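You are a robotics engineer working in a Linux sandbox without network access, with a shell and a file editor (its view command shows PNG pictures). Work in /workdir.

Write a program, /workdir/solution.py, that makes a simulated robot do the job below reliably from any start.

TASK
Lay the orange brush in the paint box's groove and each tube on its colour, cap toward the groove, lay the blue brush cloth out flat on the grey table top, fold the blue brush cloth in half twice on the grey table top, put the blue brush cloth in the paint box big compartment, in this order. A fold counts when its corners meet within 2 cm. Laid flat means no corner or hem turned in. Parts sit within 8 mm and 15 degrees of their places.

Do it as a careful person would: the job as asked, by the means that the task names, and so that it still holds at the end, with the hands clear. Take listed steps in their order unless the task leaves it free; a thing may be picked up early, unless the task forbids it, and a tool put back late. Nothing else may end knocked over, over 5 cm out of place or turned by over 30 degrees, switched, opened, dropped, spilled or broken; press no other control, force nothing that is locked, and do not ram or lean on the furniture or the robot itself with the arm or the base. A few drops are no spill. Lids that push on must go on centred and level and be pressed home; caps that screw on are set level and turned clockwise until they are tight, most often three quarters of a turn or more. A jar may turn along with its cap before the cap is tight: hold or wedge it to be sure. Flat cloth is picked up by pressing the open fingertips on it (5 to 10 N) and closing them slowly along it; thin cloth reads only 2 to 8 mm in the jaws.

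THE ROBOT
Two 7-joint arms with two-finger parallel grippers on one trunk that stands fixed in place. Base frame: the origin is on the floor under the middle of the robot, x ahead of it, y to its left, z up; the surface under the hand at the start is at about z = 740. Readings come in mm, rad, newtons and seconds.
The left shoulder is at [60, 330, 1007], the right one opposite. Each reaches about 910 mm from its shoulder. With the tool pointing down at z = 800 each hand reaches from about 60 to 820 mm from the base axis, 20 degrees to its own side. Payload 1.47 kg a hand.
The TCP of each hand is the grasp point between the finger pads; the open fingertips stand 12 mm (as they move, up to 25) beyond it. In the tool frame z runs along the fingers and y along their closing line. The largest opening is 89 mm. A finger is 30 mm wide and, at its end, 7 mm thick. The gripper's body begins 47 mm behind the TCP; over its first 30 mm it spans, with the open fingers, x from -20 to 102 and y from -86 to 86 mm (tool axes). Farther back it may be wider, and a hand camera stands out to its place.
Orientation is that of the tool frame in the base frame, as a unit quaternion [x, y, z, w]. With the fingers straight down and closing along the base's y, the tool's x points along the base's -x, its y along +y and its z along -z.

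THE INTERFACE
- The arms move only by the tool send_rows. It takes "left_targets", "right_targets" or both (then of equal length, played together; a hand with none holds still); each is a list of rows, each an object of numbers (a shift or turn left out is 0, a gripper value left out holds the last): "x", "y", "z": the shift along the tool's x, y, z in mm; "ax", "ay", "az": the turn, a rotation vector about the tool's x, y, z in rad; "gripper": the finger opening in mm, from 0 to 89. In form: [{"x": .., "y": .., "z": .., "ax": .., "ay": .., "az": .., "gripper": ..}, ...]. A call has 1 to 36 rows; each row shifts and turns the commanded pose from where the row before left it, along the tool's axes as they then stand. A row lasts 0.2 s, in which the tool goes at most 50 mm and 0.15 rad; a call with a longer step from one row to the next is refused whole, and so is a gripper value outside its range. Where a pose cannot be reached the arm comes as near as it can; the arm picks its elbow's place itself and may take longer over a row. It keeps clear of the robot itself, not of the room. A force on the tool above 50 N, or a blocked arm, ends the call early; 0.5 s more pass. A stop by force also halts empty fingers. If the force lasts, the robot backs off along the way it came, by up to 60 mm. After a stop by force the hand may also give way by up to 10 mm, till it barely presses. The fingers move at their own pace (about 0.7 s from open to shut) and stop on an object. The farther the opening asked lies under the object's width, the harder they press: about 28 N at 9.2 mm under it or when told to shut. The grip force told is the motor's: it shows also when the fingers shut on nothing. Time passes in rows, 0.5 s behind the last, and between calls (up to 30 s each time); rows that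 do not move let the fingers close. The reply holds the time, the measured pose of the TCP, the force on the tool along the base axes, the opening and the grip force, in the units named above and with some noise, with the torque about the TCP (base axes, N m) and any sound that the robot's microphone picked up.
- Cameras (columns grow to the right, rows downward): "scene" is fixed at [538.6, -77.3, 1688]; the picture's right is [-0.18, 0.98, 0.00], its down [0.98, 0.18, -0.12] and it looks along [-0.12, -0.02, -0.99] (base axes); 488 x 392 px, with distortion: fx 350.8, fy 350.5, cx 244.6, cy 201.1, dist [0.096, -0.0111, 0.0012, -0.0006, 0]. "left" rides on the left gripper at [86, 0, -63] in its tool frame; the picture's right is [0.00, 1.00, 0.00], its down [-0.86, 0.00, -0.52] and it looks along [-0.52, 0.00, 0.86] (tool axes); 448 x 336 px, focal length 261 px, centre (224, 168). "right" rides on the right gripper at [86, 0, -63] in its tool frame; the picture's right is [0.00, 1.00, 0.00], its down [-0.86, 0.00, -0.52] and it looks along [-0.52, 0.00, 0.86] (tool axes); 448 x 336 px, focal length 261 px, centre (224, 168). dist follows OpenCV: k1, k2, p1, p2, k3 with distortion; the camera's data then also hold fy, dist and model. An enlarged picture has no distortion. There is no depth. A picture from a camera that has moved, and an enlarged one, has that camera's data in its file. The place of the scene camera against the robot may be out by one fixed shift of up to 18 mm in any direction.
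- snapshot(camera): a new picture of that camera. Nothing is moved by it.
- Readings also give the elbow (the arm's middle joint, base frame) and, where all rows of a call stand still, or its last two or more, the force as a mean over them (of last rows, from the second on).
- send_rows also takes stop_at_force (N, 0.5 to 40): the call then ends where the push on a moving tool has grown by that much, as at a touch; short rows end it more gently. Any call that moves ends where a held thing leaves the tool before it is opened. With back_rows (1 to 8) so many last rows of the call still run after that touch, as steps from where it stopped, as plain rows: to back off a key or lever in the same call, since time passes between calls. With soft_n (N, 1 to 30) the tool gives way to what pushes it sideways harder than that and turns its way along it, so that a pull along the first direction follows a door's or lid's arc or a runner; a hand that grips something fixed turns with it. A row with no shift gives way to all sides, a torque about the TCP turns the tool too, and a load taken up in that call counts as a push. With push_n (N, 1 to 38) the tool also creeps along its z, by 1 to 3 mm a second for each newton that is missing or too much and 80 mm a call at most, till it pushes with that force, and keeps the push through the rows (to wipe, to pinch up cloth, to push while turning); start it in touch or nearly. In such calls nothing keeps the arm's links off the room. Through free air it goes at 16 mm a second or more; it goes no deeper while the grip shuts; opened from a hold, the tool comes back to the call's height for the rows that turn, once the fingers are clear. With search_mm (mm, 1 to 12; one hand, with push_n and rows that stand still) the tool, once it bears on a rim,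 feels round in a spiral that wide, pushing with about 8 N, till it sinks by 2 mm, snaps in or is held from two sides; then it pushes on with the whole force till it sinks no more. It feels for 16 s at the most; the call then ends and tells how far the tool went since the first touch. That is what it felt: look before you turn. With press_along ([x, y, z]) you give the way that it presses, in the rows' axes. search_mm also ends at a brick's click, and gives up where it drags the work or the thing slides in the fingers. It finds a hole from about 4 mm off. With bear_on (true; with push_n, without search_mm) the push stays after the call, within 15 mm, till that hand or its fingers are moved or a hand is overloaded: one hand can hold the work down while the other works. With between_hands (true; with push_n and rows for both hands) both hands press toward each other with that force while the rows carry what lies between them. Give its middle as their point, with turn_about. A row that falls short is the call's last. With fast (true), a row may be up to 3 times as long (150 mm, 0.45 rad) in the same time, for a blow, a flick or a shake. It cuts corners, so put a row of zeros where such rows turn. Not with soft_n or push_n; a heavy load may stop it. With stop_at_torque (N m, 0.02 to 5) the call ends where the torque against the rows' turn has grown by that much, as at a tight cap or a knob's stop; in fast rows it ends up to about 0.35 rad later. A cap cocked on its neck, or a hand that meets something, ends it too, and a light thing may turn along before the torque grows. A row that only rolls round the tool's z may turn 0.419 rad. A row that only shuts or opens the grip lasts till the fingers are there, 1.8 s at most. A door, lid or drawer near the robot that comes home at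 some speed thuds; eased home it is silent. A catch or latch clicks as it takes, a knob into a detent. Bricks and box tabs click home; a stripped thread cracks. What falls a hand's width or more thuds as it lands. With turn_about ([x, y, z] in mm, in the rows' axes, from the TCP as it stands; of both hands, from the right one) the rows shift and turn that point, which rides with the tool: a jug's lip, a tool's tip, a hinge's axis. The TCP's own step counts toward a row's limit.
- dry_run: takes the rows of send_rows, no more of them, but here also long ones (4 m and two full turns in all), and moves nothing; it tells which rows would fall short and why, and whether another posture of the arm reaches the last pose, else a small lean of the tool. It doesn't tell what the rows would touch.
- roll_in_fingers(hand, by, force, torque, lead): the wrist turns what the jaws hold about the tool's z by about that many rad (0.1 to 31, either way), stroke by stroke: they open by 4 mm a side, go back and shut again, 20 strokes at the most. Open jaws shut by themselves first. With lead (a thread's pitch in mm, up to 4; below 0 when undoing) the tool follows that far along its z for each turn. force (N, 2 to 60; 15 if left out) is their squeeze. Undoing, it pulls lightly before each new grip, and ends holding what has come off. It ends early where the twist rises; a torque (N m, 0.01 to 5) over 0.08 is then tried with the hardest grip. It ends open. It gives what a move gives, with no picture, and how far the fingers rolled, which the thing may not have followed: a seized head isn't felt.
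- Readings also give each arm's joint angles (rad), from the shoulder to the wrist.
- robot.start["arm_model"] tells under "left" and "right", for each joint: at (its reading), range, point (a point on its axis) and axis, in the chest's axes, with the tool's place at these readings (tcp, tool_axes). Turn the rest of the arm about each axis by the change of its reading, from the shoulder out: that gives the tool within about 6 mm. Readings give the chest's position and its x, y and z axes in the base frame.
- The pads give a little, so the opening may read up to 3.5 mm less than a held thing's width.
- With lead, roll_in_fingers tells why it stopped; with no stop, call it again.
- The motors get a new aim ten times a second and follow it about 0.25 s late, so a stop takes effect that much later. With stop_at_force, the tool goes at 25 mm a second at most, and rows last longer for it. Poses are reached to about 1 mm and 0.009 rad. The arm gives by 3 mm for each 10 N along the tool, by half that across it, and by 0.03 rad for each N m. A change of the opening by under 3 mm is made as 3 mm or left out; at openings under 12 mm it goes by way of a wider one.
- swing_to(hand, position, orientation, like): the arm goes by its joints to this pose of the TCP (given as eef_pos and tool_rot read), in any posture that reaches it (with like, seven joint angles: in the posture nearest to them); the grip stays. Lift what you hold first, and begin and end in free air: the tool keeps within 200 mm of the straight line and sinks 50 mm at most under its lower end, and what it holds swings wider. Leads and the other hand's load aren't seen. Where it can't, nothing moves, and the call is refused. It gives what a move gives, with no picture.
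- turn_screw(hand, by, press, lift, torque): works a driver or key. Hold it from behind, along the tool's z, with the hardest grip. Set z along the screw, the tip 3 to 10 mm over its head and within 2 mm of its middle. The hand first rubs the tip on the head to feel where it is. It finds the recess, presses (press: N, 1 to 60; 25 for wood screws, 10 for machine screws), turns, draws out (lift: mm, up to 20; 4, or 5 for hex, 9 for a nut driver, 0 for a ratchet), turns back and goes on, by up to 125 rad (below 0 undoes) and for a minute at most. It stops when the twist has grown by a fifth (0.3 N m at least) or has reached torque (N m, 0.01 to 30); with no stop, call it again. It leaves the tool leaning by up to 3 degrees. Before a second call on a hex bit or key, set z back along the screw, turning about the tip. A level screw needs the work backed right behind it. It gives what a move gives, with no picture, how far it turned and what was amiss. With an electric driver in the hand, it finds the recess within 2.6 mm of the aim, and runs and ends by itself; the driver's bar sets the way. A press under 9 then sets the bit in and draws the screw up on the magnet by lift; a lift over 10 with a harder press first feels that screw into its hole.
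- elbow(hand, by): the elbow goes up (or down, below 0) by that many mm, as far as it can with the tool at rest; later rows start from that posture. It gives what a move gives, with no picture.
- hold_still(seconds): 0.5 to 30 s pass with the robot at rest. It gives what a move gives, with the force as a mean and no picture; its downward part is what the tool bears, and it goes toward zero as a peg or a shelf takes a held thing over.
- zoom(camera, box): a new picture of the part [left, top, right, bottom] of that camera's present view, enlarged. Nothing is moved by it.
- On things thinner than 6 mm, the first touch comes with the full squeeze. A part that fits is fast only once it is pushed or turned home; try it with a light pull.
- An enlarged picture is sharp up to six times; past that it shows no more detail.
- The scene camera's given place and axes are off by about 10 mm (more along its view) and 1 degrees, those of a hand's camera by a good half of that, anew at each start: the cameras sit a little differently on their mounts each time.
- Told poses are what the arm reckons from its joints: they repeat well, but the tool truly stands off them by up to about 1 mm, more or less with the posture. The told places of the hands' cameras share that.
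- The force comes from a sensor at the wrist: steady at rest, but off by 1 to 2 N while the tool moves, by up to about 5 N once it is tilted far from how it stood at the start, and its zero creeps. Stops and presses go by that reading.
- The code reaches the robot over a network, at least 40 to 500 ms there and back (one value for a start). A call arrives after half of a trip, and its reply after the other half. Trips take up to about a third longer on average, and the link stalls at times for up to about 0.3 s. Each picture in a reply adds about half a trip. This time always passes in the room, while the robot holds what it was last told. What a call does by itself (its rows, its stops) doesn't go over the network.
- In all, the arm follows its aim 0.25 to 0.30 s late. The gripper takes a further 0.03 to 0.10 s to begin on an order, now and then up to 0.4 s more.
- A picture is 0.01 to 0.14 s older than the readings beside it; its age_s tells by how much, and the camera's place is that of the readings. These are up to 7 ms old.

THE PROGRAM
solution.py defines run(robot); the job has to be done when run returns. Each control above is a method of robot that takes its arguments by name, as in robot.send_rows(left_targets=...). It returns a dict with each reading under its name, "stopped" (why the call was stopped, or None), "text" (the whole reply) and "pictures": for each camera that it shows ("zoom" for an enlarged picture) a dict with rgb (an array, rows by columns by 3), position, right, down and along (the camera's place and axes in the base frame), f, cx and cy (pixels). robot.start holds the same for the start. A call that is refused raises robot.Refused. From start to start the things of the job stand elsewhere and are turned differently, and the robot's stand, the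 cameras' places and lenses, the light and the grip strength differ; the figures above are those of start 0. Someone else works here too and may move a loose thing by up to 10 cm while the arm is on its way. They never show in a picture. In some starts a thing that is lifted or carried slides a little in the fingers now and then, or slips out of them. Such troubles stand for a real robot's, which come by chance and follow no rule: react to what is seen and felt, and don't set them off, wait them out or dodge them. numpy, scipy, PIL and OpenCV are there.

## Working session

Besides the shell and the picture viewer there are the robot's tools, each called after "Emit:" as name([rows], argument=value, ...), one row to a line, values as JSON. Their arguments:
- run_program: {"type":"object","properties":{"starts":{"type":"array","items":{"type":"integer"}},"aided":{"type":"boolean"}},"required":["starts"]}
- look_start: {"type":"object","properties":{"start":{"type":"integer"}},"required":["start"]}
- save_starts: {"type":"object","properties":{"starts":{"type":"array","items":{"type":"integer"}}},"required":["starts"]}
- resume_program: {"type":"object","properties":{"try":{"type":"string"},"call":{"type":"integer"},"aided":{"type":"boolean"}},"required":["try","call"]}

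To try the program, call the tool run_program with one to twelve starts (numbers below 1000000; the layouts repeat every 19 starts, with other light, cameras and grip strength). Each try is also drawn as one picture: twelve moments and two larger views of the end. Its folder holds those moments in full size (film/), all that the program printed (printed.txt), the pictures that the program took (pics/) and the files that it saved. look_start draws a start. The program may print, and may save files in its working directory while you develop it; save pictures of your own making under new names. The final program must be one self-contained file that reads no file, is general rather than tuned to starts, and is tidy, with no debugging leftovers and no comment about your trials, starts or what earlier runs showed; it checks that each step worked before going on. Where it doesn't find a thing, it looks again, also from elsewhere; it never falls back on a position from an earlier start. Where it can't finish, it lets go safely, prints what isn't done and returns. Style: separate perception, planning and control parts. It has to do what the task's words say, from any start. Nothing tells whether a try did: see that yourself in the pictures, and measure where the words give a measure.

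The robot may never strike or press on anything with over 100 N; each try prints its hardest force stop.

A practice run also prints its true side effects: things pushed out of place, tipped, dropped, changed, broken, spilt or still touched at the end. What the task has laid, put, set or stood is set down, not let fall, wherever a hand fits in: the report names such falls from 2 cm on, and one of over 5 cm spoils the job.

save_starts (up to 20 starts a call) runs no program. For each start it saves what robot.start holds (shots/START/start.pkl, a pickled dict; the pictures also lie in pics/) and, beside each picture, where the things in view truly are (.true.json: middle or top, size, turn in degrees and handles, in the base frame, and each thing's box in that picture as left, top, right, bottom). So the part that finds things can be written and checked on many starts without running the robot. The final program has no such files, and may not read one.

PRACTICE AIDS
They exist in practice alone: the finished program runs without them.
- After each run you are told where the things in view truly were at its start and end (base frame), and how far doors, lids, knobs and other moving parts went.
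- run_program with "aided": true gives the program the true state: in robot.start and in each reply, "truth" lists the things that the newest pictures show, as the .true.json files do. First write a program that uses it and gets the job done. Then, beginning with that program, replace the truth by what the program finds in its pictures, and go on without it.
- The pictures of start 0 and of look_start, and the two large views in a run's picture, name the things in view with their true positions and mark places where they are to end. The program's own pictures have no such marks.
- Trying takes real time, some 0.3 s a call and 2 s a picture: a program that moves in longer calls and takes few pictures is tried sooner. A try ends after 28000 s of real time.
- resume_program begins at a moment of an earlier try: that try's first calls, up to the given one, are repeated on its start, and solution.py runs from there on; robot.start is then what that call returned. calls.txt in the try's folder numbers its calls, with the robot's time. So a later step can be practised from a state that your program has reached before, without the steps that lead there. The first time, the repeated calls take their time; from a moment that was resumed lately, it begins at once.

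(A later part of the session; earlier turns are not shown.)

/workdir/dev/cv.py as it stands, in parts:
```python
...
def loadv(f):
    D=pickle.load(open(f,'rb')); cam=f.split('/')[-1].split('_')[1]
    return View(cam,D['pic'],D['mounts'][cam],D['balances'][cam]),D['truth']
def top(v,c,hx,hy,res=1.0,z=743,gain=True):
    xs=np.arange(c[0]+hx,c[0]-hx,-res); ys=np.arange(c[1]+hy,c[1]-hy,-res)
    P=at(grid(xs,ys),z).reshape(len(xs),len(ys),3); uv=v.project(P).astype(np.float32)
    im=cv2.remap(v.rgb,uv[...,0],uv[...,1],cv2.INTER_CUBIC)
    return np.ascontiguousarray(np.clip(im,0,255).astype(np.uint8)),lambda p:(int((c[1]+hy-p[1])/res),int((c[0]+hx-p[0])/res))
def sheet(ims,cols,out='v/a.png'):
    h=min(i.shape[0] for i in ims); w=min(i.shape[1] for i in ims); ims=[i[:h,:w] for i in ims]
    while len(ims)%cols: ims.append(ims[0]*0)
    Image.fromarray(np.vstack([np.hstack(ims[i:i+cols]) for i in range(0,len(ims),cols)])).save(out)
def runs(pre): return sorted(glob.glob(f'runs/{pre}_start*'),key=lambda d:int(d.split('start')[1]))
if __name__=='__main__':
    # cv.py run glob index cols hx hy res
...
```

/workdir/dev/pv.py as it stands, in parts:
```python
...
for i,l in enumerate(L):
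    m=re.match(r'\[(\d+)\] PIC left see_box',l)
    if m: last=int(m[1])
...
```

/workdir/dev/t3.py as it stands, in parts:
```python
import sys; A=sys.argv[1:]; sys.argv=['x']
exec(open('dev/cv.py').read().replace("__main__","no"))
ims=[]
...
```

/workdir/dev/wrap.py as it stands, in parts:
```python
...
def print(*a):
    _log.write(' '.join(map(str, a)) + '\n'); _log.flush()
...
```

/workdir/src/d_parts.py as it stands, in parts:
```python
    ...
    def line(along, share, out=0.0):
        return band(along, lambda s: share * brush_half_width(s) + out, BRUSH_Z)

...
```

View /workdir/v/a.png

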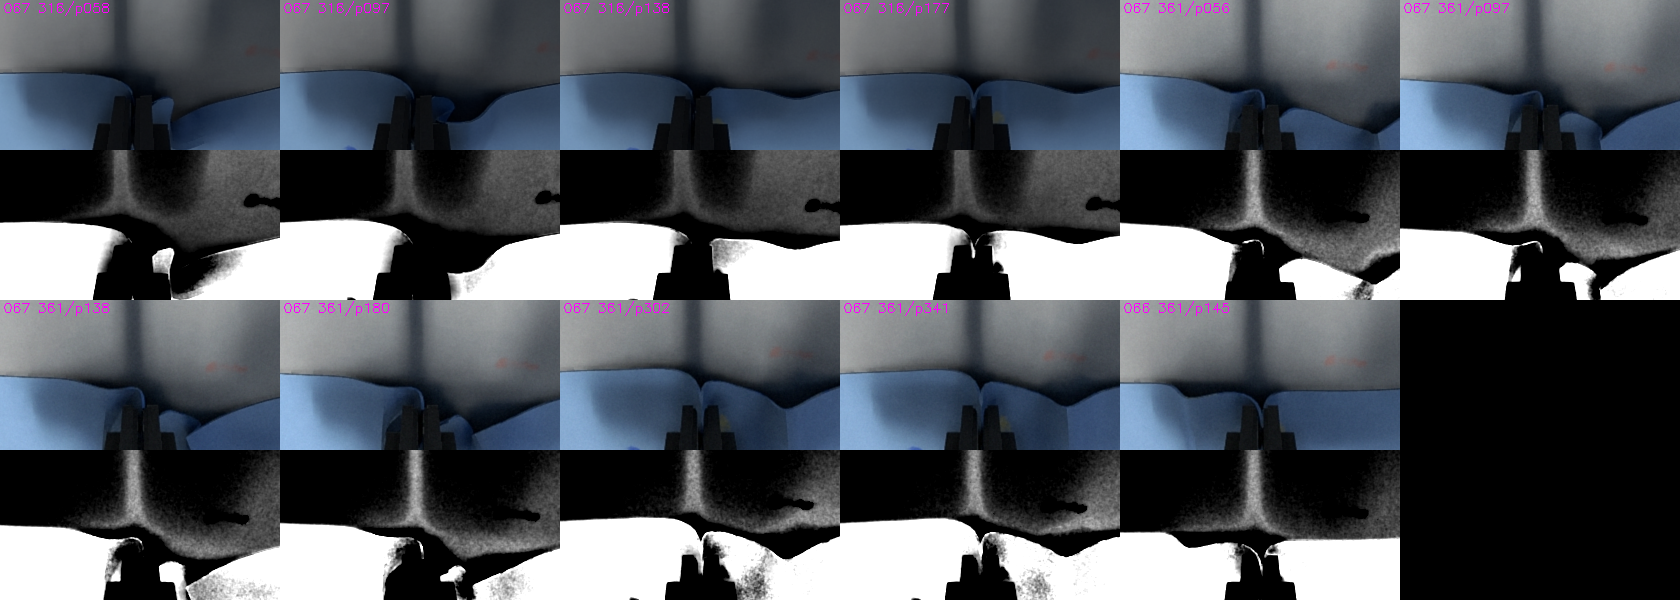

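```bash
cd /workdir && python - <<'EOF'
import re,glob
for d in sorted(glob.glob('runs/067*'))+sorted(glob.glob('runs/066*')):
    L=open(d+'/log.txt').read().split('\n')
    for i,l in enumerate(L):
        if l.startswith('PINCH left') and L[i+1].startswith('PINCH right') and 'fold' in L[i-1]:
            bad='BAD' if any('lopsided' in x for x in L[i:i+6]) else '   '
            out=[]
            for k in (3,2,1):
                m=re.search(r't=([\d.]+).* r \[([^]]*)\] F=\[([^]]*)\] o=(\S+) j=\[([^]]*)\]',L[i-k]); out.append(m)
            P=[[float(x) for x in m[2].split(',')] for m in out]
            print(d[5:8],d[-3:],bad,P[0],'d',[round(a-b,1) for a,b in zip(P[1],P[0])],'F',out[0][3],'|',out[1][3],'o',out[1][4],out[2][4],'dt',round(float(out[1][1])-float(out[0][1]),1),'j',out[0][5],'t',out[0][1])
EOF
```

```text
067 316 BAD [461.9, -286.6, 763.3] d [0.6, 0.8, 3.4] F -1.6, -1.1, 7.1 | -1.5, 0.3, 8.4 o 6.6 2.3 dt 7.8 j -0.   0.2  0.1 t 133.2
067 316 BAD [464.9, -283.3, 763.3] d [1.1, 0.2, 3.4] F -2.2, 1.0, 9.4 | -0.5, 1.1, 8.1 o 3.9 2.3 dt 9.6 j -0.1  0.2  0.2 t 220.6
067 316 BAD [462.0, -288.1, 763.3] d [1.1, 0.2, 3.1] F -1.7, -0.2, 9.6 | -1.2, 1.1, 10.2 o 5.5 2.3 dt 9.0 j -0.3  0.2  0.4 t 316.4
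067 316 BAD [462.7, -286.8, 763.3] d [0.7, 0.1, 2.8] F -1.8, -0.4, 10.2 | -0.9, -1.1, 9.9 o 2.3 2.3 dt 9.1 j -0.4  0.2  0.4 t 407.4
067 316     [464.8, -285.7, 763.1] d [1.0, -0.2, 3.0] F -3.1, -1.2, 10.9 | -1.2, -0.5, 9.8 o 2.3 2.3 dt 8.5 j -0.4  0.2  0.5 t 496.8
067 361 BAD [442.4, -388.9, 763.5] d [0.6, -0.5, 3.4] F -1.7, 0.5, 7.3 | -1.3, 0.5, 6.5 o 7.2 2.4 dt 7.8 j -0.3  0.2  0.2 t 110.9
067 361 BAD [440.7, -390.5, 763.2] d [1.9, 0.3, 3.4] F -2.0, 0.8, 7.6 | 0.3, -0.4, 8.9 o 7.2 2.4 dt 8.6 j -0.4  0.2  0.3 t 191.7
067 361 BAD [442.6, -390.9, 763.4] d [1.5, 0.0, 3.5] F -2.1, 0.8, 9.0 | -0.2, -0.6, 8.0 o 6.8 2.4 dt 11.6 j -0.5  0.2  0.3 t 274.5
067 361 BAD [446.5, -386.8, 763.3] d [0.8, -0.5, 3.5] F -2.5, 0.4, 9.9 | -1.6, 0.9, 10.6 o 6.8 2.4 dt 8.9 j -0.6  0.2  0.4 t 360.9
067 361     [443.1, -390.9, 763.2] d [1.7, -0.2, 3.4] F -2.5, 0.3, 9.7 | 0.4, -0.5, 9.5 o 6.8 2.4 dt 9.8 j -0.6  0.2  0.4 t 440.3
067 361 BAD [442.8, -381.8, 764.6] d [0.9, -0.1, 2.0] F -1.4, -0.2, 7.1 | 0.4, -0.1, 5.9 o 3.1 2.4 dt 8.0 j -0.7  0.2  0.5 t 620.1
067 361 BAD [439.6, -383.5, 764.6] d [1.2, -0.5, 2.0] F -2.6, 0.1, 7.9 | -0.8, -1.1, 8.9 o 2.9 2.4 dt 8.8 j -0.7  0.2  0.6 t 699.3
067 361 BAD [441.0, -380.9, 764.8] d [1.3, -0.1, 2.0] F -2.2, -0.7, 8.5 | -0.8, -0.3, 9.4 o 2.9 2.4 dt 7.6 j -0.8  0.2  0.6 t 783.0
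067 361 BAD [443.2, -381.0, 764.8] d [0.2, -0.1, 1.8] F -2.4, 0.6, 11.6 | -1.2, 1.3, 10.1 o 6.5 2.4 dt 7.6 j -0.9  0.2  0.7 t 864.8
067 361     [443.5, -381.6, 764.4] d [0.4, 0.0, 2.2] F -2.5, 0.7, 9.7 | -3.1, -0.7, 11.3 o 5.2 2.4 dt 9.2 j -0.3  0.2  0.2 t 949.4
067 361     [442.5, -390.9, 763.5] d [0.9, -0.4, 3.0] F -1.7, 0.5, 7.5 | 0.5, 0.9, 6.1 o 2.9 2.9 dt 8.8 j -0.6  0.2  0.4 t 1095.8
067 367     [462.2, -284.3, 763.0] d [1.0, 0.7, 3.0] F -0.7, -0.4, 6.9 | -0.9, 1.3, 6.3 o 2.4 2.4 dt 4.1 j -0.   0.2  0.1 t 125.6
067 371     [461.8, -286.6, 763.1] d [0.5, -0.2, 3.0] F -2.6, -0.1, 7.8 | -0.3, -1.1, 7.1 o 2.2 2.2 dt 4.3 j -0.   0.2  0.1 t 135.4
066 361     [440.7, -386.9, 763.5] d [1.7, 0.1, 2.8] F -1.5, 1.0, 8.4 | -0.7, 1.3, 7.9 o 2.4 2.4 dt 7.8 j -0.3  0.2  0.2 t 320.8
066 362     [463.0, -287.7, 763.4] d [1.5, 0.2, 3.3] F -1.9, -0.1, 6.3 | -0.2, 1.5, 6.9 o 2.8 2.8 dt 4.5 j -0.1  0.2  0.1 t 383.7
066 363     [463.4, -284.1, 762.8] d [0.1, 0.1, 3.4] F -2.1, -0.3, 8.0 | -1.8, -0.2, 5.7 o 2.7 2.7 dt 4.9 j -0.1  0.2  0.2 t 380.4
066 364     [464.2, -233.7, 763.5] d [1.3, 0.0, 3.0] F -1.8, -1.0, 8.5 | -1.6, 1.1, 8.8 o 2.4 2.4 dt 4.5 j 0.2 0.2 0.  t 358.2
066 365     [464.9, -282.6, 763.1] d [0.5, 0.2, 2.9] F -2.2, -0.6, 6.8 | -2.4, -0.2, 8.1 o 2.4 2.4 dt 8.8 j -0.   0.2  0.1 t 322.8
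066 366     [458.9, -286.5, 763.3] d [1.2, 0.5, 2.8] F -2.4, -0.2, 7.3 | 0.3, -0.5, 6.7 o 2.9 2.9 dt 4.2 j -0.   0.2  0.1 t 339.8
066 367     [463.9, -284.6, 763.0] d [0.6, 0.3, 3.1] F -2.3, -0.1, 8.6 | 0.5, 1.8, 5.8 o 2.4 2.4 dt 3.5 j -0.   0.2  0.1 t 333.8
066 368     [461.0, -286.0, 762.9] d [1.0, 0.3, 3.1] F -2.1, -0.4, 7.0 | -1.9, -0.6, 6.6 o 2.2 2.2 dt 7.8 j -0.   0.2  0.2 t 374.3
066 369     [462.0, -235.2, 763.5] d [1.1, 0.8, 2.7] F -1.6, -1.6, 7.4 | -1.4, -0.1, 7.7 o 2.5 2.5 dt 4.2 j 0.2 0.2 0.  t 331.9
066 370     [464.9, -284.3, 763.5] d [0.2, -0.1, 3.0] F -2.5, -0.3, 8.7 | -2.0, 0.1, 6.4 o 2.5 2.5 dt 4.3 j -0.   0.2  0.1 t 354.9
066 371     [462.4, -285.9, 763.2] d [0.6, -0.3, 3.0] F -1.9, -0.2, 8.4 | -2.0, 0.0, 8.3 o 2.2 2.2 dt 4.7 j -0.1  0.2  0.2 t 346.9
066 372     [460.7, -286.0, 763.0] d [1.6, 0.1, 3.5] F -2.9, -0.1, 8.3 | -0.5, -0.8, 7.1 o 4.3 2.5 dt 9.0 j -0.   0.2  0.1 t 339.9
```

```bash
cd /workdir && ls runs/06[0-4]*/peek* runs/05[6-9]*/peek* runs/049*/peek* runs/05[0-2]*/peek* 2>/dev/null | tr '\n' ' ' | cut -c1-1500; python - <<'EOF'
import cv2,glob,numpy as np
fs=sorted(glob.glob('runs/06[0-4]*/peek*'))[:12]
ims=[cv2.resize(np.clip(cv2.imread(f).astype(float)*1.4,0,255).astype(np.uint8),(448,336)) for f in fs]
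while len(ims)%4: ims.append(ims[0]*0)
cv2.imwrite('v/a.png',np.vstack([np.hstack(ims[i:i+4]) for i in range(0,len(ims),4)]))
EOF
```

```text
runs/049_start328/peek_0.png runs/049_start328/peek_1.png runs/049_start328/peek_2.png runs/049_start328/peek_3.png runs/050_start328/peek_0.png runs/050_start328/peek_1.png runs/050_start328/peek_2.png runs/050_start328/peek_3.png runs/050_start328/peek_4.png runs/050_start328/peek_5.png runs/051_start328/peek_0.png runs/051_start328/peek_1.png runs/051_start328/peek_2.png runs/051_start328/peek_3.png runs/051_start328/peek_4.png runs/051_start328/peek_5.png runs/052_start328/peek_0.png runs/052_start328/peek_1.png runs/052_start328/peek_2.png runs/052_start328/peek_3.png runs/052_start328/peek_4.png runs/052_start328/peek_5.png runs/056_start348/peek_al.png runs/056_start348/peek_ar.png runs/056_start348/peek_bl.png runs/056_start348/peek_br.png runs/056_start348/peek_cl.png runs/056_start348/peek_cr.png runs/056_start348/peek_dl.png runs/056_start348/peek_dr.png runs/056_start348/peek_el.png runs/056_start348/peek_er.png runs/056_start348/peek_fl.png runs/056_start348/peek_fr.png runs/057_start347/peek_al.png runs/057_start347/peek_ar.png runs/058_start348/peek_al.png runs/058_start348/peek_bl.png runs/058_start348/peek_cl.png runs/058_start348/peek_dl.png runs/058_start348/peek_el.png runs/058_start348/peek_fl.png runs/058_start348/peek_gl.png runs/058_start348/peek_hl.png runs/059_start315/peek_a04l.png runs/059_start315/peek_a04r.png runs/059_start315/peek_a10l.png runs/059_start315/peek_a10r.png runs/059_start315/peek_b05l.png runs/059_start315/peek_b05r.png runs/059_s
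```

View /workdir/v/a.png

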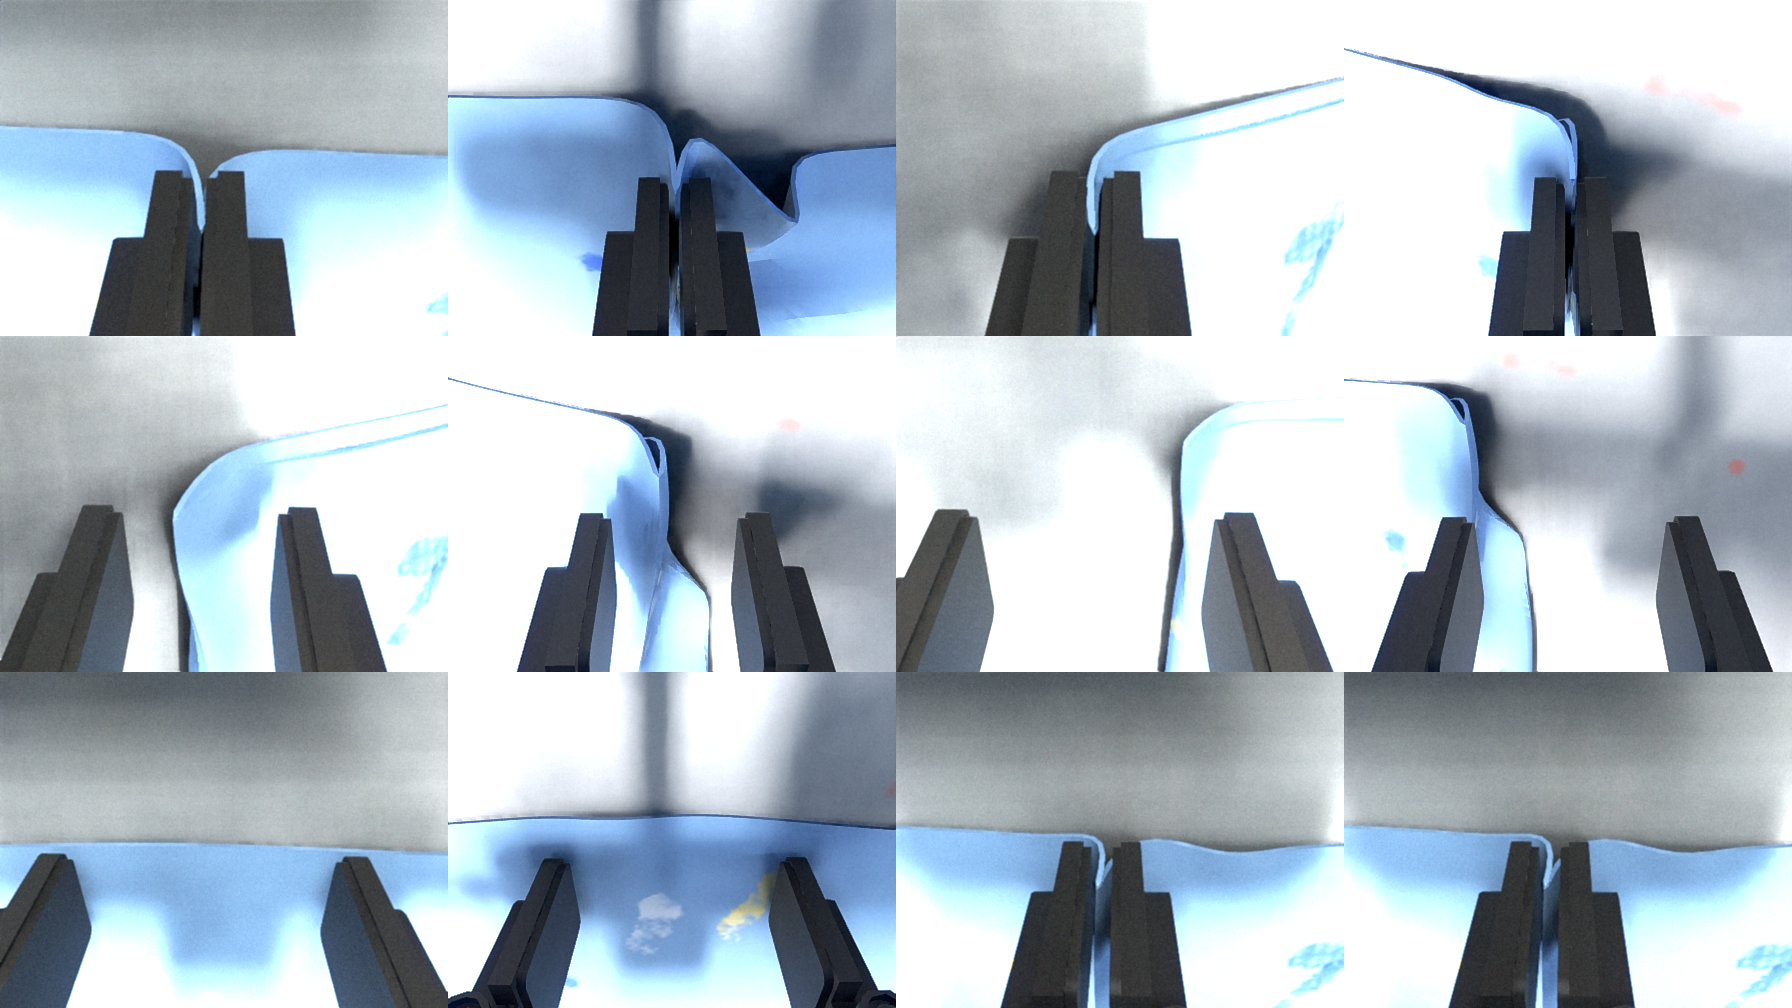

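```bash
cd /workdir && cat > dev/h2.py <<'EOF'
import sys,re; A=sys.argv[1:]; sys.argv=['x']
exec(open('dev/cv.py').read().replace("__main__","no"))
ims=[]
for r in A:
  for d in runs(r):
    L=open(d+'/log.txt').read().split('\n'); idx=[i for i,l in enumerate(L) if l.startswith('PINCH right') and not L[i-1].startswith('PINCH left')]
    if not idx: continue
    i=idx[0]; o=float(L[i].split()[3]); 
    pics=[l for l in L[:i] if 'PIC right reach_cloth' in l]; n=int(re.match(r'\[(\d+)\]',pics[-1])[1])
    g=[l for l in L[:i] if 'grip/pinch' in l][-1]; p=np.array([float(x) for x in re.search(r' r \[([^]]*)\]',g)[1].split(',')])
    v,T=loadv(glob.glob(f'{d}/p{n:03d}_*')[0]); c=p[:2]+(0,15)
    im,px=top(v,c,105,24,0.4,742); g=cv2.GaussianBlur(im[...,2].astype(np.float32),(0,0),1.2); hp=g/cv2.GaussianBlur(g,(0,0),12)
    im=cv2.cvtColor(np.clip(128+(hp-1)*900,0,255).astype(np.uint8),cv2.COLOR_GRAY2RGB)
    cv2.line(im,px(p[:2]+(15,31.5)),px(p[:2]+(-15,31.5)),(255,0,0),1)
    cv2.putText(im,f'{d[6:8]}.{d[-3:]} {o}',(3,12),0,0.45,(255,0,255)); ims.append((o,im))
ims.sort(key=lambda t:t[0]); sheet([i for _,i in ims],15)
EOF
python dev/h2.py 043 048 066 044
```

```text
/workdir/dev/h2.py:12: RuntimeWarning: invalid value encountered in divide
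  im,px=top(v,c,105,24,0.4,742); g=cv2.GaussianBlur(im[...,2].astype(np.float32),(0,0),1.2); hp=g/cv2.GaussianBlur(g,(0,0),12)
/workdir/dev/h2.py:13: RuntimeWarning: invalid value encountered in cast
  im=cv2.cvtColor(np.clip(128+(hp-1)*900,0,255).astype(np.uint8),cv2.COLOR_GRAY2RGB)
```

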